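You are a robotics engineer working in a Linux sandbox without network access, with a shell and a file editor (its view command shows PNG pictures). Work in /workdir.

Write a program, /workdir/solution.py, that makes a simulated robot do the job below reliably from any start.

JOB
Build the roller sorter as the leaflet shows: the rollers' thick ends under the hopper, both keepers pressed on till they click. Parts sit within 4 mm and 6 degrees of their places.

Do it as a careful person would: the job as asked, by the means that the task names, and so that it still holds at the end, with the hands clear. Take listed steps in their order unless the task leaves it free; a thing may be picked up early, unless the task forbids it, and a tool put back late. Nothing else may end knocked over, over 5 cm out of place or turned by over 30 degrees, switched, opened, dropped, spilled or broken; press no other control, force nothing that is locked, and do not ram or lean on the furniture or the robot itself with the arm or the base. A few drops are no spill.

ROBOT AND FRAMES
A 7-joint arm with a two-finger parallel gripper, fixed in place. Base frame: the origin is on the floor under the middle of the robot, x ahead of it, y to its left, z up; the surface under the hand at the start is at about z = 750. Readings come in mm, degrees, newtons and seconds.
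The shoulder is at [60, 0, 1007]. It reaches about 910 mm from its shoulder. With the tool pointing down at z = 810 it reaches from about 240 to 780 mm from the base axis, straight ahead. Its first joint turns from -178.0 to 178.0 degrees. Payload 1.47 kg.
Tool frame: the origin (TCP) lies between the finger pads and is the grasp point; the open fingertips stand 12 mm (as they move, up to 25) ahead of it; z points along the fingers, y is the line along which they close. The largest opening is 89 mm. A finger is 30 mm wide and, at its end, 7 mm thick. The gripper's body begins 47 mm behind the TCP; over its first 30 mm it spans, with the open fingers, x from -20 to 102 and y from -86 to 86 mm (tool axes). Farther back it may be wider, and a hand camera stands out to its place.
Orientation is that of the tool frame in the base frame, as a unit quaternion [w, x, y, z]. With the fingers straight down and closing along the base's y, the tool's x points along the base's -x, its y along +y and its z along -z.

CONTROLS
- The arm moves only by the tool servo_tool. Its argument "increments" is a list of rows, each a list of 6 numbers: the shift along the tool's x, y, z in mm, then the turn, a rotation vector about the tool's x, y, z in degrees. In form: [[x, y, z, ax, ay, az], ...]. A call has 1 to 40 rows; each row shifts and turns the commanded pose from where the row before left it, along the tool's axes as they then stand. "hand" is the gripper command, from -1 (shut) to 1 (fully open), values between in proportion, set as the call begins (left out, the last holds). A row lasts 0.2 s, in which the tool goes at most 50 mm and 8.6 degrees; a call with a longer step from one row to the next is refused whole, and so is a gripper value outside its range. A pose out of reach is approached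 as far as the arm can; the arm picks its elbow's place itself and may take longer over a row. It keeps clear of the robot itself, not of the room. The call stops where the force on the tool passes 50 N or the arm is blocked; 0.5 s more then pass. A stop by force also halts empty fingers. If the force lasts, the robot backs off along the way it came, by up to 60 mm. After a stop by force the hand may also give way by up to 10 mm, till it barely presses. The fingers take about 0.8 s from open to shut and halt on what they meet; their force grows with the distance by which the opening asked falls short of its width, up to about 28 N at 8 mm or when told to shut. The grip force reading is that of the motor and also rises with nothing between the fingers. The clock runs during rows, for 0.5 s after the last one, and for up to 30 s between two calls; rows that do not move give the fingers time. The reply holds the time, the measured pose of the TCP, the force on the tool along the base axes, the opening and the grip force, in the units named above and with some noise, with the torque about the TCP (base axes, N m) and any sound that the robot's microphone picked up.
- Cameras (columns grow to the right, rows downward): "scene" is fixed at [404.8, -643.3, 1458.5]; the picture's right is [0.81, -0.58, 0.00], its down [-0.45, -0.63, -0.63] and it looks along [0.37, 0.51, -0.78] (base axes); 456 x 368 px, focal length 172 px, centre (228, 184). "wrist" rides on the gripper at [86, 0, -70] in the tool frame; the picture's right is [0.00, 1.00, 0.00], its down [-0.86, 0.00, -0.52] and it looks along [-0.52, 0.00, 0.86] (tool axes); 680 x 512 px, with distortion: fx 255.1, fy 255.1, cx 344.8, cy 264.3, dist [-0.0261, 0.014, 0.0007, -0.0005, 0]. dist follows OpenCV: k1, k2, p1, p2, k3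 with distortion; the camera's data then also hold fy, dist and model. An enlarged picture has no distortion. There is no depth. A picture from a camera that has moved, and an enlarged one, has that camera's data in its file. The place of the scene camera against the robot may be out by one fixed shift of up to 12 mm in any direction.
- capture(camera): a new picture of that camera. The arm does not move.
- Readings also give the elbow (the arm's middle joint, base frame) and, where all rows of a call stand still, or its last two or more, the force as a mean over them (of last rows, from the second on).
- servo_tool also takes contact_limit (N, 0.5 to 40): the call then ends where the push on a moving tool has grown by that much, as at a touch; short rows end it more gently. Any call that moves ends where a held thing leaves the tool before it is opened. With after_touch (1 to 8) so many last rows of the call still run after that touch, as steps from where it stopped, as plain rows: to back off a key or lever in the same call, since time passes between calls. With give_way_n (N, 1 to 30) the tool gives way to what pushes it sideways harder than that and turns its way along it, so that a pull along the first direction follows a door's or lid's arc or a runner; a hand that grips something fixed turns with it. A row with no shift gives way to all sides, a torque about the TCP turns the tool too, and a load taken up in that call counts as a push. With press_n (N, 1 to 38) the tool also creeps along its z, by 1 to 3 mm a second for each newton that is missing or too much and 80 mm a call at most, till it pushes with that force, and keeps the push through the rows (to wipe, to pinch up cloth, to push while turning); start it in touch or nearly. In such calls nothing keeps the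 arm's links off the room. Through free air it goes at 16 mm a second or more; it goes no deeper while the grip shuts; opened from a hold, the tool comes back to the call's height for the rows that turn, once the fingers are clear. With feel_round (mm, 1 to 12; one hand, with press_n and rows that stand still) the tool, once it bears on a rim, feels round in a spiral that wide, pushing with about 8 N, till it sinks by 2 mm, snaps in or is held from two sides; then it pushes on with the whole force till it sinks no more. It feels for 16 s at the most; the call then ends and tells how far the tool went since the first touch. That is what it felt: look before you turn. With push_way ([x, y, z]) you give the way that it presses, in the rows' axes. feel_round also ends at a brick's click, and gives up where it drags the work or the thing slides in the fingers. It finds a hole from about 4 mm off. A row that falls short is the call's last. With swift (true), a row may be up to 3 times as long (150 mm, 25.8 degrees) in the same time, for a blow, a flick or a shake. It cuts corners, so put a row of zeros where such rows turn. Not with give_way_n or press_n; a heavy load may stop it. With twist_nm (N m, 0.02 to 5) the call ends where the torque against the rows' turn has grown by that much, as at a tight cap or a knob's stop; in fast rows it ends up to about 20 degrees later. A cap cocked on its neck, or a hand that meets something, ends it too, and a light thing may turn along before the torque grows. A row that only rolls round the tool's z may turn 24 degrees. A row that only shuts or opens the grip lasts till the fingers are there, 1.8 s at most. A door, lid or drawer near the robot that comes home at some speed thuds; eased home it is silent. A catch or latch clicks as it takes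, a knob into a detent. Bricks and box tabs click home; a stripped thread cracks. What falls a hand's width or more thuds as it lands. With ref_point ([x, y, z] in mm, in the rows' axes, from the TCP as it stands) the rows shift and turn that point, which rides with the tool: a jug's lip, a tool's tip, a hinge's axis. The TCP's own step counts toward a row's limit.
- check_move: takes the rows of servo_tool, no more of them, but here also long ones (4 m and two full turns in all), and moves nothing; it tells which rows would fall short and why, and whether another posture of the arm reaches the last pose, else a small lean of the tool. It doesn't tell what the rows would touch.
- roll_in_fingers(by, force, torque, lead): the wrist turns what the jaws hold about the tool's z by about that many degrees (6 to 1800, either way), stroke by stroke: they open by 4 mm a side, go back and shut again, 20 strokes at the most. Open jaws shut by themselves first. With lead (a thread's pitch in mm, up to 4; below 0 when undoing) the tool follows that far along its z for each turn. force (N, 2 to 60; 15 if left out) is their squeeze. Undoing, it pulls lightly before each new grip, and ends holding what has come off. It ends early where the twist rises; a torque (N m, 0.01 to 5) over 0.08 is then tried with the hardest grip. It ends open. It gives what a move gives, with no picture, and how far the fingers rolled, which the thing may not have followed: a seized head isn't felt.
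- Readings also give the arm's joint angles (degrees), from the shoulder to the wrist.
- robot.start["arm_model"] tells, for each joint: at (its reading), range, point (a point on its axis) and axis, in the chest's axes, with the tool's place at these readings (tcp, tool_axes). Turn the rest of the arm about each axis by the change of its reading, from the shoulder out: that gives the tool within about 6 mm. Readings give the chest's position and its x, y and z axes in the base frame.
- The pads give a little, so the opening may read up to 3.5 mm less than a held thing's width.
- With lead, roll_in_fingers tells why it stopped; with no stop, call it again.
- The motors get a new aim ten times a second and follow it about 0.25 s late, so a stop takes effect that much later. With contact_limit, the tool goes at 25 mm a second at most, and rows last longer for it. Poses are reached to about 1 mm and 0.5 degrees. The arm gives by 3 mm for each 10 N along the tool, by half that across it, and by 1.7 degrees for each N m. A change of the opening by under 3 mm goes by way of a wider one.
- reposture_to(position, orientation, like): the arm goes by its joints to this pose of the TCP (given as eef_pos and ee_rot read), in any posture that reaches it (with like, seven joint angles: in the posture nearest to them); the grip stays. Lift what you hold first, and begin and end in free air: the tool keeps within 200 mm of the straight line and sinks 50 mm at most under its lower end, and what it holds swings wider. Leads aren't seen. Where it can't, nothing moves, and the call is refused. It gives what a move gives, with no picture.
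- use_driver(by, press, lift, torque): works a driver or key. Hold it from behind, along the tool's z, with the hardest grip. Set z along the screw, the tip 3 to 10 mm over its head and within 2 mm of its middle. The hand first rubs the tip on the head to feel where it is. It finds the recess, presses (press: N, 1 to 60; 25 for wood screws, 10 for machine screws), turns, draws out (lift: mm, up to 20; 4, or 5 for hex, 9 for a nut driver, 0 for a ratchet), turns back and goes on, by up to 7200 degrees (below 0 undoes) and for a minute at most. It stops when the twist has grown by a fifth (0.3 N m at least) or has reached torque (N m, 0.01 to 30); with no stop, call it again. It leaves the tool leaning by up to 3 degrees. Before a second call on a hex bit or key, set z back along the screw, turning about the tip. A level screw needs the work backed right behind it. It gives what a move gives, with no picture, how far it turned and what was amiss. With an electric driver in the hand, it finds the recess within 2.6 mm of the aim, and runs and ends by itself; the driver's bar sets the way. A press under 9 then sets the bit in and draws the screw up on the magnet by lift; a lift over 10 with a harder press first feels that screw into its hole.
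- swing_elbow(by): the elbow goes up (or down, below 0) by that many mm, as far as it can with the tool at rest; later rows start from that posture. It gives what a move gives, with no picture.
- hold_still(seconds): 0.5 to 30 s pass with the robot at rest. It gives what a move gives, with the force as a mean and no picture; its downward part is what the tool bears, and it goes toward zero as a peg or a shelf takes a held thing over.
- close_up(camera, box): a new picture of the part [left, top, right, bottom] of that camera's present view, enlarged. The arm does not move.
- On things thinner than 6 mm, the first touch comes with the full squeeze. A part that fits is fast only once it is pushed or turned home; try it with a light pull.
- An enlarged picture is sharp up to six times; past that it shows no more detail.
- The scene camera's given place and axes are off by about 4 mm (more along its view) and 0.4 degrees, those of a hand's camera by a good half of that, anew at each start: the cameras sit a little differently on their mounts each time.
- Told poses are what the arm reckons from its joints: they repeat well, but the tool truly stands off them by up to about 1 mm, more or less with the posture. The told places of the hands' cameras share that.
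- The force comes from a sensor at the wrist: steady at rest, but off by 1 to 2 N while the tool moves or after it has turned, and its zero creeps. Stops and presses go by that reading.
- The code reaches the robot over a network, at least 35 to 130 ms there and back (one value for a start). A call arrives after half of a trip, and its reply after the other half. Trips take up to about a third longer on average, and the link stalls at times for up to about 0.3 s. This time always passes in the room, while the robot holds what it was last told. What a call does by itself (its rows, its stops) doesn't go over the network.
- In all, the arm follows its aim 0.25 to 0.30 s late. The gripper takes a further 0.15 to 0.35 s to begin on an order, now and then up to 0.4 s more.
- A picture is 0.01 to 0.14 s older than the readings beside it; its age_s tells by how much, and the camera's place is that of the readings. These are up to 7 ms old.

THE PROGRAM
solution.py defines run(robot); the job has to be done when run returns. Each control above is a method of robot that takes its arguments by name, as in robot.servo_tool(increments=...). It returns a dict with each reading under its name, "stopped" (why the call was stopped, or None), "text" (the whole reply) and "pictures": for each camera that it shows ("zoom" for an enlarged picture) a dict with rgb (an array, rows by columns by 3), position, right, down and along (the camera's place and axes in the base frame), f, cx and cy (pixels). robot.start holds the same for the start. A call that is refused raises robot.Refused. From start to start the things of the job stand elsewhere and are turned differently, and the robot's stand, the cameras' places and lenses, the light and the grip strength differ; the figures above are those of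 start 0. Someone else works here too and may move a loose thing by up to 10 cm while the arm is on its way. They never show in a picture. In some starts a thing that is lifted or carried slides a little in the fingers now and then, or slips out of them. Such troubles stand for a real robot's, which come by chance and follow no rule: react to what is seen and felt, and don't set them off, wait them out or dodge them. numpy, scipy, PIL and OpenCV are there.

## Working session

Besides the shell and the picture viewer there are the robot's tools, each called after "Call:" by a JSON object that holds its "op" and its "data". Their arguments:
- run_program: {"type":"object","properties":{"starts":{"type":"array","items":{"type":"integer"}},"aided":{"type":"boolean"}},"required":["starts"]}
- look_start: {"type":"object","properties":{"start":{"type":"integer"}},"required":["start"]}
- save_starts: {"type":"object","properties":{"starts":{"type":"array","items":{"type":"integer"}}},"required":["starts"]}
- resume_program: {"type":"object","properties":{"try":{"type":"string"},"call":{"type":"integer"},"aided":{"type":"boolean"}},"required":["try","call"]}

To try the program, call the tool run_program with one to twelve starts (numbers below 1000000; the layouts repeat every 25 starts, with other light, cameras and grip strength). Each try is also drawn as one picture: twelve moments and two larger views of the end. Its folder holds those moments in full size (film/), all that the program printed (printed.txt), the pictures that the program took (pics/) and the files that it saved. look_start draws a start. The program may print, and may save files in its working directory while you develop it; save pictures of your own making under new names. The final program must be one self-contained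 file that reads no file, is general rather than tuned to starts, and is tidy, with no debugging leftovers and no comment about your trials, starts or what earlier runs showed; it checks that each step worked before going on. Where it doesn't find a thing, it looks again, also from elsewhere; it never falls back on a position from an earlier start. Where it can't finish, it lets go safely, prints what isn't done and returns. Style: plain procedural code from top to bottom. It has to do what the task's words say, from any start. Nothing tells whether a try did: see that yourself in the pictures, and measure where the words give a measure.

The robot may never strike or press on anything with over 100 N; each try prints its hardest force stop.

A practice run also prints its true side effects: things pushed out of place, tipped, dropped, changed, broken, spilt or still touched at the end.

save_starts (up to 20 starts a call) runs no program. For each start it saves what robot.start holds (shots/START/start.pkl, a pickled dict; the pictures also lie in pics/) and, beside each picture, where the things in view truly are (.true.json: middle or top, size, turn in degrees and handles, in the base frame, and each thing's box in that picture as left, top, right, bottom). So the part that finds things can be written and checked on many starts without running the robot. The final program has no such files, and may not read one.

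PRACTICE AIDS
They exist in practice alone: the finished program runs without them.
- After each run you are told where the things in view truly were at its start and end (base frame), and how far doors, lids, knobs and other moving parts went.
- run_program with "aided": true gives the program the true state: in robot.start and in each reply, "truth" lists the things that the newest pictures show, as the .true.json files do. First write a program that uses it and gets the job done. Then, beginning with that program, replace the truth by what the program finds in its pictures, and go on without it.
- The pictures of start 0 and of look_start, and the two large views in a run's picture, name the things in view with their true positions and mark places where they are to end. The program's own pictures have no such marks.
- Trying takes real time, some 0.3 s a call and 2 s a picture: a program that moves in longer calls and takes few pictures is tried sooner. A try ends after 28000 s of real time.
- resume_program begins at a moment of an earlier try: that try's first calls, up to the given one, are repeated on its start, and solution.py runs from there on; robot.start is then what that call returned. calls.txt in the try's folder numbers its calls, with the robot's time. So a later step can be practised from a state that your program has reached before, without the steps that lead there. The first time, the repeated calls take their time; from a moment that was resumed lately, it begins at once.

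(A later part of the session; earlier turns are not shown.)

```bash
cd /workdir; wc -l dev/*.py; cat dev/build.sh; cat dev/p6_job.py
```

```text
    81 dev/base.py
   151 dev/fitdims.py
    44 dev/lib.py
    11 dev/mont.py
   255 dev/p1_shapes.py
   156 dev/p2_arm.py
   385 dev/p3_see.py
   162 dev/p4_find.py
   239 dev/p5_plan.py
   428 dev/p6_job.py
     6 dev/resume.py
    58 dev/shim.py
     6 dev/show.py
  1982 total
#!/bin/bash
cd /workdir
if [ "$1" = final ]; then python3 dev/strip.py; else cat dev/p[0-9]_*.py dev/shim.py > solution.py; fi
python3 -m py_compile solution.py && wc -l solution.py


# ---------------------------------------------------------------- looking round

def look_down_at(point, height, turn, lean=0.0):
    """Brings the camera over a point, turned by so much from the arm's own plane. Tells whether it got there."""
    reach = norm((point - STATE["arm"]["points"][0])[:2])
    for tilt in (lean, lean + 15, lean + 30):
        tool = overlook(bearing_of(point), reach, height, tilt) @ pose(turn=turn * Z)
        eye, sight = carry(tool, [86, 0, -70]), tool[:3, :3] @ [-0.35, 0, 0.94]
        if travel(moved(tool, (point - eye - sight * (point[2] - eye[2]) / sight[2]) * [1, 1, 0])):
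            return True
    return False


def survey():
    """Looks over the whole bench, and notes the parts and whatever else stands about."""
    views = []
    for bearing, reach, lean in OUTLOOKS:
        if travel(overlook(bearing, reach, 310, lean)):
            views.append(take())
            discover(views[-1], False)
    map_clutter(views)


def seek(kind, near=None):
    """Looks for a thing of this kind that is missing: round a point first, then all over the bench."""
    known = len(of_kind(kind))
    places = [] if near is None else [(near, 200, 0), (near, 200, 100), (near, 200, -100)]
    places += [(overlook(bearing, reach, 0, 0)[:3, 3], 240, turn) for turn in (0, 70)
               for reach in (380, 620) for bearing in np.sign(reach - 500) * span(50, 25)]
    for place in places:
        if len(of_kind(kind)) == known and look_down_at(*place):
            note("seek", kind, place[0])
            discover(take(), kind != "bed")
    return len(of_kind(kind)) > known


def sight_bed():
    """Measures the bed from several sides; gives each camera's told pose and the bed's pose before it."""
    bed, sightings, slack = of_kind("bed")[0], [], (10, 10, 5, 1, 1, 5)
    for height, turn, lean in [(210, 110, 0), (230, 0, 35), (210, 0, 0), (210, -110, 0)]:
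        if look_down_at(carry(bed["pose"], 17 * Z), height, turn, lean):
            view = take_close(corners_of(bed))
            seen, _ = search(view, "bed", [bed["pose"]], [12, 12, 0, 0, 0, 3], others(bed), slack)
            match = match_of(view, seen, others(bed), slack, 1.0)
            note("sighting", match, seen, view)
            if match > SURE:
                sightings.append((view["told"], inverse(view["camera"]) @ seen["pose"]))
    return sightings


def levelled(thing):
    """The resting pose that is nearest to the thing's pose."""
    frame = thing["pose"]
    rest = min(resting_poses(thing["kind"], True),
               key=lambda rest: abs(rest[2, 3] - frame[2, 3]) + 100 * norm(rest[2, :3] - frame[2, :3]))
    x, y, _ = (frame[:3, :3] @ rest[:3, :3].T)[:, 0]
    return moved(rest, frame[:3, 3] * [1, 1, 0], np.degrees(np.arctan2(y, x)) * Z)


def settle_camera():
    """Calibrates the camera on the bed, and measures the things found so far anew. Tells whether that worked."""
    for _ in range(4):
        if not of_kind("bed") and not seek("bed"):
            return False
        sightings = sight_bed()
        if len(sightings) >= 3 and calibrate(sightings):
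            break
        forget(of_kind("bed")[0])
    else:
        return False
    for thing in others(*of_kind("bed")):
        view = thing["view"]
        view["camera"] = view["told"] @ STATE["mount"]
        again, match = search(view, thing["kind"], [levelled(thing)], [8, 8, 0, 0, 0, 4], others(thing), ON_BENCH)
        if match > SURE:
            thing["pose"] = again["pose"]
    return True


# ---------------------------------------------------------------- picking up and putting down

def locate(thing):
    """Measures a loose thing from where the hand is. Tells whether it is still about there."""
    view = take_close(around(thing, 15))
    found, match = search(view, thing["kind"], [levelled(thing)], [7, 7, 0, 0, 0, 8], others(thing), ON_BENCH)
    note("locate", match, found, view)
    if match > SURE:
        thing["pose"] = found["pose"]
    return match > SURE


def lost(thing, near):
    """Forgets where a thing was, and looks for it."""
    note("LOST", thing)
    forget(thing)
    seek(thing["kind"], np.r_[near[:2], STATE["bench"]])


def pick_up(thing, grip):
    """Comes down on the thing from above and grips it. Tells whether it was lifted."""
    tool = thing["pose"] @ grip["tool"]
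    set_gap(opening(grip["width"], True))
    move(raised(tool, STATE["aim"][2, 3] - tool[2, 3]))
    touch(tool, 8.0, 4.0)
    note("down", tool[:3, 3] - STATE["tool"][:3, 3], STATE["force"])
    if is_at(tool):
        set_gap(0)
        note("shut", STATE["gap"], grip["width"], STATE["force"])
        if abs(STATE["gap"] + 0.5 - grip["width"]) < 3.5:
            off = inverse(STATE["tool"]) @ tool
            in_hand = pose(off[:3, 3] * [1, 0, 1], turn_between(np.eye(4), off) * Y) @ inverse(grip["tool"])
            STATE.update({"held": thing, "width": grip["width"], "in hand": in_hand})
            move(raised(STATE["aim"], 30), 8.0)
            note("lifted", STATE["gap"], STATE["force"])
            return True
        set_gap(opening(max(grip["width"], STATE["gap"]), True))
    note("MISSED", thing)
    move(raised(STATE["aim"], PICK_HOVER))
    return False


def fetch(kind, seats, banned):
    """Picks up a loose part of this kind; gives the pose it is to go to and whether that is a seat, or None."""
    loose = [thing for thing in of_kind(kind) if "seat" not in thing]
    for thing in sorted(loose, key=lambda thing: norm(middle_of(thing) - (bed_pose() @ seats[0])[:3, 3])):
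        planned = plan(thing, seats, banned)
        if planned is None:
            note("NO PLAN", thing)
            continue
        grip, goal, is_seat = planned
        tool = thing["pose"] @ grip["tool"]
        note("plan", kind, grip["width"], lean_of(tool), lean_of(goal @ grip["tool"]), is_seat, tool[:3, 3])
        if not travel(raised(tool, PICK_HOVER), tool):
            banned.add(id(grip))
        elif not locate(thing):
            lost(thing, middle_of(thing))
        elif np.isfinite(rate(station(kind, thing["pose"], others(thing), True, PICK_HOVER), grip)):
            if pick_up(thing, grip):
                return goal, is_seat
            banned.add(id(grip))
        return None
    banned.clear()
    if kind in missing():
        seek(kind)
    else:
        lost(loose[0], middle_of(loose[0]))
    return None


def held_pose():
    return STATE["tool"] @ STATE["in hand"]


def present_grip():
    return {"tool": inverse(STATE["in hand"]), "width": STATE["width"], "cost": 0.0}


def measure(view, kind, expected, tight, spreads, axes):
    """Measures a thing that is expected at a pose; gives it and its match.

    It is taken to be there, within the tight slack, unless a search over the spreads finds a clearly better match.
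    """
    blockers = [thing for thing in others(STATE["held"]) if thing["kind"] != kind or norm(thing["pose"][:3, 3] - expected[:3, 3]) > 15]
    best = new_thing(kind, expected)
    match = match_of(view, best, blockers, tight, 1.2, axes)
    for spread, enough in zip(spreads, (0.92, 0.75)):
        if match < enough:
            slack = np.maximum(tight, np.divide(spreads[0], 4))
            found, _ = search(view, kind, [expected], spread, blockers, slack, axes)
            again = match_of(view, found, blockers, slack, 1.2, axes)
            if again - spill_of(view, found) > match - spill_of(view, best) + 0.1:
                best, match = found, again
    return best, match


def see_held(view):
    """Measures how the part sits in the fingers, where it may have slid. Tells whether it was seen."""
    thing = STATE["held"]
    seen, match = measure(view, thing["kind"], held_pose(), (0.15, 0.4, 0.15, 0.1, 0.15, 0.1),
                          [(5, 1, 5, 0, 8, 0), (15, 1, 15, 0, 25, 0)], STATE["tool"])
    change = inverse(STATE["tool"]) @ seen["pose"] @ inverse(STATE["in hand"])  # dev
    note("held" if norm(change[:3, 3]) + norm(turn_between(np.eye(4), change)) < 2 else "SLID", match, change[:3, 3], turn_between(np.eye(4), change), seen, view)
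    if match > SURE:
        STATE["in hand"] = inverse(STATE["tool"]) @ seen["pose"]
    thing["pose"] = held_pose()
    return match > SURE


def carry_over(goal, height):
    """Carries the held part to this height over a pose. Tells whether it got there with it."""
    tool = goal @ inverse(STATE["in hand"])
    return still_held() and travel(raised(tool, height), tool) and still_held()


def bring(goal):
    """Moves the hand so that the held part comes to this pose."""
    move(goal @ inverse(STATE["in hand"]), 8.0)


def lower(goal, limit):
    """Lowers the held part toward this pose till it is pushed back with this force."""
    touch(raised(goal, -3 - 0.6 * limit) @ inverse(STATE["in hand"]), limit)
    note("lowered", held_pose()[2, 3] - goal[2, 3], STATE["force"], STATE["catches"])


def let_go():
    """Opens the fingers a little and rises clear of what they held."""
    STATE["held"]["pose"] = held_pose()
    set_gap(opening(max(STATE["width"], STATE["gap"]), False))
    STATE["held"] = None
    move(raised(STATE["aim"], 50), 10.0)


def set_down(goal):
    """Stands the held part on the bench at this pose, if it gets there."""
    thing = STATE["held"]
    if carry_over(goal, 50):
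        see_held(take_close(around(new_thing(thing["kind"], held_pose()), 20)))
        bring(raised(goal, 8))
        lower(goal, 5.0)
        if still_held():
            let_go()
            thing["pose"] = goal


def free_hand():
    """Sets a part that is still in the fingers down on the bench, and looks for one that has slipped out."""
    thing = STATE["held"]
    if thing and still_held():
        note("ASIDE", thing)
        grip = present_grip()
        stops = [stop for spot in free_spots(thing, STATE["tool"][:3, 3])
                 for stop in stops_at(thing, spot, held_pose()[2, 2] < 0.8)]
        costs = [rate(stop, grip) + lean_of(stop["pose"] @ grip["tool"]) / 20 for stop in stops]
        for index in np.argsort(costs)[:3]:
            if STATE["held"] and np.isfinite(costs[index]):
                set_down(stops[index]["pose"])
    if STATE["held"]:
        note("SLIPPED", STATE["gap"], STATE["tool"][:3, 3])
        if STATE["gap"] > 2:
            touch(raised(STATE["aim"], STATE["bench"] + 20 - STATE["aim"][2, 3]), 5.0, 4.0)
        let_go()
        lost(thing, STATE["tool"][:3, 3])


# ---------------------------------------------------------------- setting in

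def built():
    """The bed with all that is built in."""
    return of_kind("bed") + [thing for thing in THINGS if "seat" in thing]


def see_sorter(view, frame):
    """Fits the bed, with what is built on it, starting from this pose; gives the match."""
    group = built()
    for thing in group:
        thing["pose"] = frame @ thing.get("seat", np.eye(4))
    match = fit(view, group, others(*group), (5, 5, 1, 0.1, 0.1, 2), 4.0)
    note("sorter", match, group, view)
    return match


def find_sorter():
    """Measures the sorter from here, or else finds it anew from higher up. Tells whether it was seen."""
    before = bed_pose()
    if STATE["held"]:
        STATE["held"]["pose"] = held_pose()
    if see_sorter(take(), before) > SURE:
        return True
    for turn in (0, 90, -90):
        if look_down_at(before[:3, 3], 260, turn):
            blockers = others(*built())
            if STATE["held"]:
                STATE["held"]["pose"] = held_pose()
            view = take()
            for shift in sorted(grid(span(100, 50), span(100, 50), [0]), key=norm):
                found, _ = search(view, "bed", [moved(before, shift)], [30, 30, 0, 0, 0, 40], blockers, ON_BENCH)
                if see_sorter(view, found["pose"]) > SURE + 0.1:
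                    return True
    for thing in built():
        thing["pose"] = before @ thing.get("seat", np.eye(4))
    return False


def sight(seat):
    """Measures the held part and its seat in one picture; gives the pose in which it would be seated, or None."""
    thing, group = STATE["held"], built()
    thing["pose"] = held_pose()
    view = take_close(np.vstack([around(thing, 15), around(new_thing(thing["kind"], bed_pose() @ seat), 25)]))
    if thing["kind"] in ("bearing", "keeper"):
        group = [one for one in group[1:] if one["kind"] in ("frame", "bearing") and one["seat"][0, 3] == seat[0, 3]]
    seen = see_held(view)
    match = fit(view, group, others(*group), (2, 2, 0.5, 0.15, 0.15, 1), 1.5)
    note("seat", match, group, view)
    goal = group[0]["pose"] @ inverse(group[0].get("seat", np.eye(4))) @ seat
    note("off", (middle_of(thing) - carry(goal, thing["shape"]["middle"])) @ goal[:3, :3], turn_between(goal, thing["pose"]))
    return goal if seen and match > 0.4 and still_held() else None


def sits_at(thing, goal):
    return (norm(middle_of(thing) - carry(goal, thing["shape"]["middle"])) < 2.5
            and norm(turn_between(goal, thing["pose"])) < 3.5)


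def set_in(seat):
    """Aligns the held part over its seat by sight and lowers it in by feel. Tells whether it went home.

    Where it lands on a rim, it is lifted and tried again a little to one side.
    """
    thing = STATE["held"]
    above, goal = seat_depth(thing) + 4, sight(seat)
    if goal is None or not np.isfinite(rate(seat_station(thing, seat), present_grip())):
        return False
    for nudge in NUDGES:
        bring(raised(goal, above))
        goal = sight(seat)
        if goal is None:
            break
        bring(raised(goal @ pose(nudge), above))
        lower(goal @ pose(nudge), 15.0)
        if thing["kind"] == "keeper" and held_pose()[2, 3] - goal[2, 3] < 7:
            lower(goal @ pose(nudge), 35.0)
            return still_held()
        goal = sight(seat)
        if goal is not None and sits_at(thing, goal):
            return True
        note("STUCK", thing)
        move(raised(STATE["aim"], (bed_pose() @ seat)[2, 3] + above - held_pose()[2, 3]), 4.0)
        if goal is None:
            break
    if still_held():
        move(raised(STATE["aim"], 20), 8.0)
    return False


def inspect(thing, seat):
    """Looks at a part that was let go in its seat, and notes where it lies. Tells whether it was seen."""
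    goal, view = bed_pose() @ seat, take_close(around(thing, 25))
    seen, match = measure(view, thing["kind"], thing["pose"], (0.5, 0.5, 0.3, 0.3, 0.3, 0.5),
                          [(4, 4, 4, 6, 6, 4), (10, 10, 10, 20, 20, 10)], pose(middle_of(thing)))
    note("after", match, (middle_of(seen) - carry(goal, thing["shape"]["middle"])) @ goal[:3, :3], turn_between(goal, seen["pose"]), seen, view)
    if match > SURE:
        thing["pose"] = seen["pose"]
    return match > SURE


def press_home(thing, grip):
    """Presses on a keeper's middle with the shut fingertips."""
    set_gap(0)
    tool = thing["pose"] @ grip["tool"]
    tool = moved(tool, carry(thing["pose"], 12 * Z) - carry(tool, fingertip(0) * Z))
    move(raised(tool, 20))
    move(raised(tool, 5), 8.0)
    touch(raised(tool, -30), 40.0)
    note("pressed", STATE["tool"][2, 3] - tool[2, 3], STATE["force"], STATE["catches"])
    move(raised(tool, 45), 10.0)


def seat_part(seat):
    """Carries the held part to its seat, sets it in and checks it. Tells whether it sits there."""
    thing, clicks = STATE["held"], STATE["catches"]
    for _ in range(3):
        goal = bed_pose() @ seat
        if not carry_over(goal, seat_depth(thing) + 25) or not find_sorter():
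            return False
        if not is_at(raised(bed_pose() @ seat, seat_depth(thing) + 25) @ inverse(STATE["in hand"]), 10):
            continue
        if not set_in(seat):
            return False
        grip = present_grip()
        let_go()
        if thing["kind"] == "keeper" and STATE["catches"] == clicks:
            press_home(thing, grip)
        if not inspect(thing, seat) and not (look_down_at(middle_of(thing), 230, 0) and inspect(thing, seat)):
            lost(thing, middle_of(thing))
            return False
        if sits_at(thing, bed_pose() @ seat):
            thing["seat"] = seat
            return True
        note("NOT SEATED", thing)
        tool = thing["pose"] @ grip["tool"]
        if not travel(raised(tool, 50), tool) or not pick_up(thing, grip):
            return False
    return False


def build_in(kind, place):
    """Fetches a part of this kind and seats it at this place on the bed. Tells whether it sits there."""
    seats, banned = [pose(place, turn * Z) for turn in ((0,) if kind in ("roller", "hopper") else (0, 180))], set()
    for _ in range(14):
        goal, is_seat = fetch(kind, seats, banned) or (None, False)
        if is_seat and seat_part(min(seats, key=lambda seat: norm(turn_between(bed_pose() @ seat, goal)))):
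            return True
        if goal is not None and not is_seat:
            set_down(goal)
        free_hand()
    return False


def run(robot):
    THINGS.clear()
    STATE.update(robot=robot, mount=np.eye(4), bench=BENCH_HEIGHT, held=None, catches=0, clutter=np.zeros((0, 3)))
    read(robot.start)
    learn_arm(robot.start)
    STATE["aim"] = STATE["tool"]
    learn_bench_hue(view_of(robot.start["pictures"]["wrist"]))
    survey()
    finish(STEPS if settle_camera() else [])


def finish(steps):
    left = list(steps)
    while left and build_in(*left[0]):
        left.pop(0)
    print("Not done: " + ", ".join(kind for kind, _ in left) if left else "The sorter is built.")
    look_down_at(bed_pose()[:3, 3], 300, 0)
    see_sorter(take(), bed_pose())


OUTLOOKS = [(0, 400, 10), (30, 420, 15), (33, 640, 31), (0, 620, 31), (-36, 640, 31), (-30, 420, 15)]
NUDGES = [(0, 0, 0), (0, 0, 0), (0.8, 0, 0), (-0.8, 0, 0), (0, 1.5, 0), (0, -1.5, 0), (1.6, 0, 0), (-1.6, 0, 0)]
STEPS = ([(colour + " cup", (x, 0, 8)) for colour, x in [("red", -63), ("green", 0), ("yellow", 63)]]
         + [("frame", (x, 0, 8)) for x in (-112, 112)]
         + [("bearing", (x, y, 70)) for x in (-112, 112) for y in (20, -20)]
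         + [("roller", (0, y, 83)) for y in (20, -20)]
         + [("keeper", (x, 0, 90)) for x in (-112, 112)] + [("hopper", (-68, 0, 103))])
```

```bash
cd /workdir; cat dev/p1_shapes.py dev/p2_arm.py
```

```text
"""Builds the roller sorter in the leaflet's order: cups, end frames, bearings, rollers, keepers, hopper.

Parts are found by colour and measured by fitting their edges in the wrist camera's pictures. Each
one is gripped, aligned over its seat by sight, set in by feel and then looked at again.
Lengths are in mm and angles in degrees; a pose is a 4 x 4 matrix.
"""
import itertools

import cv2
import numpy as np
from scipy.optimize import least_squares
from scipy.spatial import ConvexHull, cKDTree
from scipy.spatial.transform import Rotation

X, Y, Z = np.eye(3)
STATE = {}      # the robot, its last readings, the camera's mount, the bench's height, what is held
THINGS = []     # what has been found: dicts with kind, pose and, once built in, seat


# ---------------------------------------------------------------- poses

def pose(place=(0, 0, 0), turn=(0, 0, 0)):
    """The pose at this place, turned by this rotation vector."""
    out = np.eye(4)
    out[:3, :3] = cv2.Rodrigues(np.radians(np.asarray(turn, float)))[0]
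    out[:3, 3] = place
    return out


def pose_from_axes(place, axes):
    out = pose(place)
    left, _, right = np.linalg.svd(np.array(axes, float).T)
    out[:3, :3] = left @ right
    return out


def inverse(frame):
    return np.linalg.inv(frame)


def carry(frame, points):
    """Points given in the frame, in the frame's parent."""
    return np.asarray(points, float) @ frame[:3, :3].T + frame[:3, 3]


def moved(frame, shift=(0, 0, 0), turn=(0, 0, 0), about=None):
    """The frame turned about a point (its origin if left out) and shifted, in its parent's axes."""
    about = frame[:3, 3] if about is None else about
    return pose(about + np.asarray(shift, float), turn) @ pose(-about) @ frame


def raised(frame, by):
    return moved(frame, by * Z)


def turn_between(start, end):
    return np.degrees(cv2.Rodrigues(end[:3, :3] @ start[:3, :3].T)[0][:, 0])


def between(start, end, share):
    return moved(start, share * (end[:3, 3] - start[:3, 3]), share * turn_between(start, end))


def norm(vector):
    return float(np.linalg.norm(vector))


def grid(*axes):
    return np.array(list(itertools.product(*axes)), float)


def span(half, step):
    return np.arange(-int(half / step), int(half / step) + 1) * float(step)


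# ---------------------------------------------------------------- shapes

def ring(z, half_x, half_y, x=0.0, y=0.0, radius=0.0):
    """The corners of a level rectangle, rounded if it has a radius."""
    steps = np.radians(np.linspace(0, 90, 5)) if radius else [0.0]
    return np.array([[x + sx * (half_x - radius) + radius * np.cos(a + k * np.pi / 2),
                      y + sy * (half_y - radius) + radius * np.sin(a + k * np.pi / 2), z]
                     for k, (sx, sy) in enumerate([(1, 1), (-1, 1), (-1, -1), (1, -1)]) for a in steps])


def block(levels, x=0.0, y=0.0):
    """A convex solid through level rectangles, each given as (z, half x, half y)."""
    return np.vstack([ring(*level, x, y) for level in levels])


def bar(outline, x_from, x_to):
    """A convex outline in y and z, drawn out along x."""
    return np.array([[x, y, z] for x in (x_from, x_to) for y, z in outline], float)


def drum(sections):
    """A round solid about the x axis, through sections given as (x, radius)."""
    angles = np.arange(24) * np.pi / 12
    return np.array([[x, r * np.cos(a), r * np.sin(a)] for x, r in sections for a in angles])


def depth_outside(planes, points):
    """How far each point lies outside a convex solid, at the least; below 0 inside."""
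    return (planes[:, :3] @ points.T + planes[:, 3:]).max(axis=0)


def make_body(solids, pitch):
    """Convex solids with their face planes, and points about a pitch apart on their outer skin."""
    hulls = [ConvexHull(corners) for corners in solids]
    planes = [np.unique(hull.equations.round(5), axis=0) for hull in hulls]
    skin = [np.zeros((0, 6))]
    for corners, faces in zip(solids, planes):
        for face in faces:
            rim = corners[np.abs(corners @ face[:3] + face[3]) < 0.02]
            axes = np.linalg.svd(face[None, :3])[2][1:]
            flat = rim @ axes.T
            lines = [np.linspace(a, b, int((b - a) / pitch) + 2) for a, b in zip(flat.min(0), flat.max(0))]
            points = np.vstack([rim, grid(*lines) @ axes - face[3] * face[:3]])
            points = points[depth_outside(faces, points) < 0.05]
            points = points[np.min([depth_outside(p, points + 0.3 * face[:3]) for p in planes], axis=0) > 0]
            skin.append(np.hstack([points, np.tile(face[:3], (len(points), 1))]))
    skin, corners = np.vstack(skin), np.vstack(solids)
    skin = skin[np.unique(np.rint(np.c_[skin[:, :3] / (0.8 * pitch), 0.7 * skin[:, 3:]]), axis=0, return_index=True)[1]]
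    middle = (corners.min(axis=0) + corners.max(axis=0)) / 2
    return {"solids": solids, "hulls": hulls, "planes": planes, "skin": skin[:, :3], "normals": skin[:, 3:],
            "boxes": np.array([[solid.min(axis=0), solid.max(axis=0)] for solid in solids]),
            "corners": corners, "middle": middle, "radius": np.linalg.norm(corners - middle, axis=1).max()}


def make_shape(solids, loops=(), pitch=2.0, round_above=0.9):
    """A body with points along its edges and along loops (holes, labels) in its top faces.

    A loop is a ring and how far the faces that meet in it lean inward from level.
    Edges whose faces meet at a cosine over round_above are round: they show only as an outline.
    """
    shape, lines = make_body(solids, 2 * pitch), []
    for corners, *leans in loops:
        for start, end in zip(np.roll(corners, 1, axis=0), corners):
            inward = np.cross(Z, end - start) / norm(end - start)
            lines.append((start, end, *(np.cos(lean) * Z + np.sin(lean) * inward for lean in np.radians(leans)), 1))
    for corners, hull in zip(solids, shape["hulls"]):
        for face, neighbours in enumerate(hull.neighbors):
            for k, other in enumerate(neighbours):
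                one, two = hull.equations[face, :3], hull.equations[other, :3]
                if other > face and one @ two < 0.9999:
                    lines.append((*corners[np.delete(hull.simplices[face], k)], one, two, 0))
    rows = []
    for start, end, one, two, on_loop in lines:
        length = norm(end - start)
        count = max(1, round(length / pitch))
        rows += [np.r_[start + (end - start) * (i + 0.5) / count, (end - start) / length, one, two,
                       min(1.0, length / pitch), on_loop] for i in range(count)]
    points, along, one, two, share, on_loop = np.split(np.array(rows), [3, 6, 9, 12, 13], axis=1)
    filled = 0      # how many sixteenths of a small circle round the edge lie inside: 8 at a flush joint
    for angle in (np.arange(16) + 0.5) * np.pi / 8:
        probe = points + 0.15 * (np.cos(angle) * one + np.sin(angle) * np.cross(along, one))
        filled = filled + (np.min([depth_outside(p, probe) for p in shape["planes"]], axis=0) < 0)
    cosine, on_loop = (one * two).sum(axis=1), on_loop[:, 0] > 0
    rounded = (cosine > round_above) & (cosine < 0.99999)
    keep = on_loop | (filled < 8) | (rounded & (filled == 8))
    shape.update(edges=points[keep], along=along[keep], one=one[keep], two=two[keep], on_loop=on_loop[keep],
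                 rounded=rounded[keep], share=share[keep, 0], pitch=pitch)
    return shape


def mouth(z, half_x, half_y, bevel, x=0.0, y=0.0):
    """The two loops of a hole's bevelled mouth."""
    return [(ring(z, half_x + bevel, half_y + bevel, x, y), 0, 0), (ring(z - bevel, half_x, half_y, x, y), 45, 45)]


def bed_shape():
    solids = [block([(0, 145, 72), (17, 145, 72)]), block([(17, 11, 11), (103, 11, 11)], -68, 56),
              block([(103, 7, 7), (132, 7, 7), (134, 5, 5)], -68, 56)]
    loops = mouth(17, 10.5, 42.5, 1.5, -112) + mouth(17, 10.5, 42.5, 1.5, 112)
    for x in (-63, 0, 63):
        loops += mouth(17, 27.6, 26.6, 1.5, x) + [(ring(17.2, 23, 7, x, -50), 0, 0)]
    return make_shape(solids, loops, pitch=4.0)


def cup_shape():
    def outline(z, inset):
        return ring(z, 27 - inset, 25.85 - inset, radius=max(4.2 - inset, 0.5))

    walls = [outline(*level) for level in [(0, 2.4), (0.7, 0.7), (2.4, 0), (40.5, 0), (41.55, 0.45), (42, 1.5)]]
    return make_shape([np.vstack(walls)], [(ring(41.6, 24, 23), 0, 0)], round_above=0.6)


def frame_shape():
    solids = [block([(0, 10, 42), (62, 10, 42)]), block([(82, 4, 5.5), (91.5, 4, 5.5), (93, 2.5, 4)]),
              bar([(-8.5, 62), (8.5, 62), (8.5, 80.5), (7, 82), (-7, 82), (-8.5, 80.5)], -10, 10)]
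    solids += [bar([(s * 31.5, 62), (s * 42, 62), (s * 42, 82), (s * 33, 82), (s * 31.5, 80.5)], -10, 10)
               for s in (1, -1)]
    return make_shape(solids)


def bearing_shape():
    solids = []
    for x_from, x_to, half in [(-16, -10.6, 14), (-10.6, 10.6, 11), (10.6, 16, 14)]:
        solids.append(bar([(-half, 0), (half, 0), (half, 8), (-half, 8)], x_from, x_to))
        solids += [bar([(s * 5.4, 8), (s * half, 8), (s * half, 19.4), (s * 6.9, 19.4), (s * 5.4, 17.9)],
                       x_from, x_to) for s in (1, -1)]
    return make_shape(solids, pitch=1.2)


def roller_shape():
    return make_shape([drum(sections) for sections in [
        [(-142, 13.5), (-140.5, 15), (-132.5, 15), (-131, 13.5)], [(-131, 5), (128, 5), (129, 4)],
        [(-95, 14.5), (-93, 16.5), (-32, 16.5)], [(-32, 14.5), (32, 14.5)], [(32, 12), (93, 12), (95, 10)]]],
        pitch=3.0)


def keeper_shape():
    return make_shape([block([(0, 10, 42), (11.3, 10, 42), (12, 9.3, 41.3)])], mouth(12, 4.3, 5.8, 1.1),
                      pitch=1.5)


def hopper_shape():
    return make_shape([block([(0, 14, 14), (30, 27, 27), (44, 27, 27)]), block([(22, 4, 11), (30, 4, 11)], 0, 32),
                       block([(0, 13, 13), (29.4, 13, 13), (30, 12.4, 12.4)], 0, 56)],
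                      [(ring(44, 24, 24), 0, 0)] + mouth(30, 7.4, 7.4, 1.5, 0, 56))


def rest_shape():
    return make_shape([block([(0, 8, 52), (26, 8, 52)], x) for x in (-112, 112)] + [block([(0, 104, 8), (8, 104, 8)])],
                      pitch=3.0)


def fingertip(gap):
    """How far the fingertips stand ahead of the TCP: they swing forward as they shut."""
    return np.sqrt(55.0 ** 2 - (gap / 2 - 9) ** 2) - 30.0


def hand_body(gap, with_camera=True):
    """The gripper with its wrist in the tool frame, at this opening."""
    key = (round(float(gap)), with_camera)
    if key not in HANDS:
        tip, pad = fingertip(key[0]), key[0] / 2
        solids = [block([(-47, 26, 50), (-100, 38, 60), (-150, 40, 50)], 6), block([(-150, 48, 48), (-300, 55, 55)])]
        for s in (1, -1):
            solids.append(block([(tip, 15, 3.5), (tip - 17, 15, 3.5)], 0, s * (pad + 3.5)))
            solids.append(block([(tip - 17, 15, 6), (tip - 36, 15, 6)], 0, s * (pad + 6)))
            solids.append(bar([(s * pad, tip - 36), (s * (pad + 16), tip - 36), (s * (pad + 42), tip - 66),
                               (s * 55, -100), (s * min(pad, 14), -60)], -19, 19))
        if with_camera:
            solids += [block([(-52, 19, 20), (-100, 19, 20)], 85),
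                       bar([(-9, -72), (9, -72), (9, -130), (-9, -130)], 20, 80)]
        HANDS[key] = make_body(solids, 6.0)
    return HANDS[key]


HANDS = {}
CUP = cup_shape()
SHAPES = {"bed": bed_shape(), "red cup": CUP, "green cup": CUP, "yellow cup": CUP, "frame": frame_shape(),
          "bearing": bearing_shape(), "roller": roller_shape(), "keeper": keeper_shape(),
          "hopper": hopper_shape(), "rest": rest_shape()}


# ---------------------------------------------------------------- the arm

def read(reply):
    """Takes in a reply's readings, and counts the catches that were heard to take and not to let go again."""
    w, x, y, z = reply["ee_rot"]
    tool = pose_from_axes(reply["eef_pos"], Rotation.from_quat([x, y, z, w]).as_matrix().T)
    STATE.update(tool=tool, gap=reply["grip_width"], joints=np.array(reply["joint angles"], float),
                 force=np.array(reply["contact_force"], float))
    heard = str(reply.get("heard"))
    STATE["catches"] += heard.count("snap") + heard.count("click") - heard.count("pop")
    if reply.get("heard"): note("HEARD", heard)  # dev
    return reply


def learn_arm(start):
    """Keeps the arm's model in the base frame, with each joint's motion as a twist matrix."""
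    model, chest = start["arm_model"], pose_from_axes(start["chest position"], start["chest axes"])
    points, axes = carry(chest, model["point"]), np.array(model["axis"]) @ chest[:3, :3].T
    axes /= np.linalg.norm(axes, axis=1)[:, None]
    twists = np.zeros((7, 4, 4))
    twists[:, :3, :3], twists[:, :3, 3] = np.cross(np.eye(3), axes[:, None]), np.cross(points, axes)
    STATE["arm"] = {"at": np.array(model["at"]), "range": np.array(model["range"]), "points": points, "axes": axes,
                    "twists": twists, "tool": chest @ pose_from_axes(model["tcp"], model["tool_axes"])}


def arm_at(joints):
    """The tool's pose at these joint angles, and a point and the direction of each joint's axis."""
    arm = STATE["arm"]
    change, twists = np.radians(joints - arm["at"])[:, None, None], arm["twists"]
    steps = np.eye(4) + np.sin(change) * twists + (1 - np.cos(change)) * twists @ twists
    frames = np.array(list(itertools.accumulate(steps, np.matmul)))
    points, axes = (np.einsum("nij,nj->ni", frames[:, :3, :3], arm[name]) for name in ("points", "axes"))
    return frames[-1] @ arm["tool"], points + frames[:, :3, 3], axes


def bearing_of(point):
    """The direction in which the point lies from the shoulder."""
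    x, y, _ = point - STATE["arm"]["points"][0]
    return np.degrees(np.arctan2(y, x))


def side_of(tool):
    """The level direction across the plane in which the arm reaches for this pose."""
    x, y, _ = carry(tool, [0, 0, -WRIST_BACK]) - STATE["arm"]["points"][0]
    return np.array([-y, x, 0]) / np.hypot(x, y)


def solve_arm(tool, joints, elbow_out):
    """Joint angles near the given ones for this pose, with the elbow so far out to the side; or None."""
    side, errors = side_of(tool), [np.inf] * 3
    while len(errors) < 25:
        now, points, axes = arm_at(joints)
        error = np.concatenate([tool[:3, 3] - now[:3, 3], 300 * np.radians(turn_between(now, tool)),
                                [0.2 * (elbow_out - side @ (points[3] - points[0]))]])
        if norm(error[:6]) < 0.2 and abs(error[6]) < 2:
            return joints
        errors.append(norm(error))
        if errors[-1] > 0.9 * errors[-4]:
            break
        tool_shift, elbow_shift = np.cross(axes, np.array([now[:3, 3], points[3]])[:, None] - points)
        slope = np.vstack([tool_shift.T, 300 * axes.T, 0.2 * elbow_shift @ side * (np.arange(7) < 3)])
        step = np.degrees(np.linalg.solve(slope.T @ slope + 40 * np.eye(7), slope.T @ error))
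        joints = joints + step * min(1.0, 30 / np.abs(step).max())
    return None


def in_reach(tool):
    """Whether the wrist is neither too far from the shoulder nor too near it."""
    to_wrist = carry(tool, [0, 0, -WRIST_BACK]) - STATE["arm"]["points"][0]
    along = to_wrist @ tool[:3, 2]
    across = np.sqrt(max(to_wrist @ to_wrist - along ** 2, 0.0))
    return 170 < np.hypot(along, across - WRIST_ASIDE) < ARM_LENGTH


def postures(tools):
    """One elbow-up posture for each of these nearby poses, all on one branch and clear of the joints' ends."""
    if not all(in_reach(tool) for tool in tools):
        return None
    low, high = STATE["arm"]["range"].T
    bearing = bearing_of(tools[0][:3, 3])
    roll = bearing - np.degrees(np.arctan2(-tools[0][0, 1], tools[0][1, 1])) - 180
    for elbow_out in (0, 45, -45, 90, -90, 140, -140):
        joints, found = np.array([bearing, 20, 0, 90, 0, 70, (roll + 180) % 360 - 180]), []
        for tool in tools:
            joints = solve_arm(tool, joints, elbow_out)
            if joints is None:
                return None
            if not found:
                joints[6] = (joints[6] + 180) % 360 - 180
            if np.any(joints < low + 8) or np.any(joints > high - 8) or not 12 < joints[5] < 135:
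                break
            found.append(joints)
        if len(found) == len(tools):
            return found
    return None


def line_to(start, end, step):
    """Poses along the straight way from start (left out) to end."""
    count = int(np.ceil(max(1, norm(end[:3, 3] - start[:3, 3]) / step, norm(turn_between(start, end)) / 8)))
    return [between(start, end, k / count) for k in range(1, count + 1)]


def follow(path, **options):
    """Servos through the poses. Gives the last reply; STATE["aim"] keeps the commanded pose."""
    for first in range(0, len(path), 40):
        rows, before = [], STATE["aim"]
        for tool in path[first:first + 40]:
            step = inverse(before) @ tool
            rows.append(np.r_[step[:3, 3], turn_between(np.eye(4), step)].round(3).tolist())
            before = tool
        reply = read(STATE["robot"].servo_tool(increments=rows, **options))
        if reply["stopped"] or not is_at(before, 4.0):
            STATE["aim"] = STATE["tool"]
            break
        STATE["aim"] = before if options else between(before, STATE["tool"], 0.4)
    return reply


def move(tool, step=30.0, **options):
    return follow(line_to(STATE["aim"], tool, step), **options)


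def touch(tool, limit, step=1.2):
    """Goes slowly toward the pose till something pushes back with this force. Tells whether something did."""
    start = STATE["aim"]
    way = tool[:3, 3] - start[:3, 3]
    touched = bool(move(tool, step, contact_limit=limit)["stopped"])
    if touched:
        STATE["aim"] = between(start, tool, (STATE["tool"][:3, 3] - start[:3, 3]) @ way / (way @ way))
    return touched


def is_at(tool, within=3.0):
    return norm(tool[:3, 3] - STATE["tool"][:3, 3]) < within and norm(turn_between(tool, STATE["tool"])) < 2


def set_gap(gap):
    """Opens the fingers to this gap, or shuts them with the full squeeze at 0."""
    return follow([STATE["aim"]] * 2, hand=float(np.clip(2 * gap / FULL_GAP - 1, -1, 1)))


def reposture(tool, joints):
    x, y, z, w = Rotation.from_matrix(tool[:3, :3]).as_quat()
    try:
        read(STATE["robot"].reposture_to(position=tool[:3, 3].tolist(), orientation=[w, x, y, z],
                                         like=joints.tolist()))
    except STATE["robot"].Refused:
        return
    STATE["aim"] = tool if is_at(tool, 4.0) else STATE["tool"]


FULL_GAP = 88.8
WRIST_BACK, WRIST_ASIDE, ARM_LENGTH = 247.0, 76.0, 640.0
```

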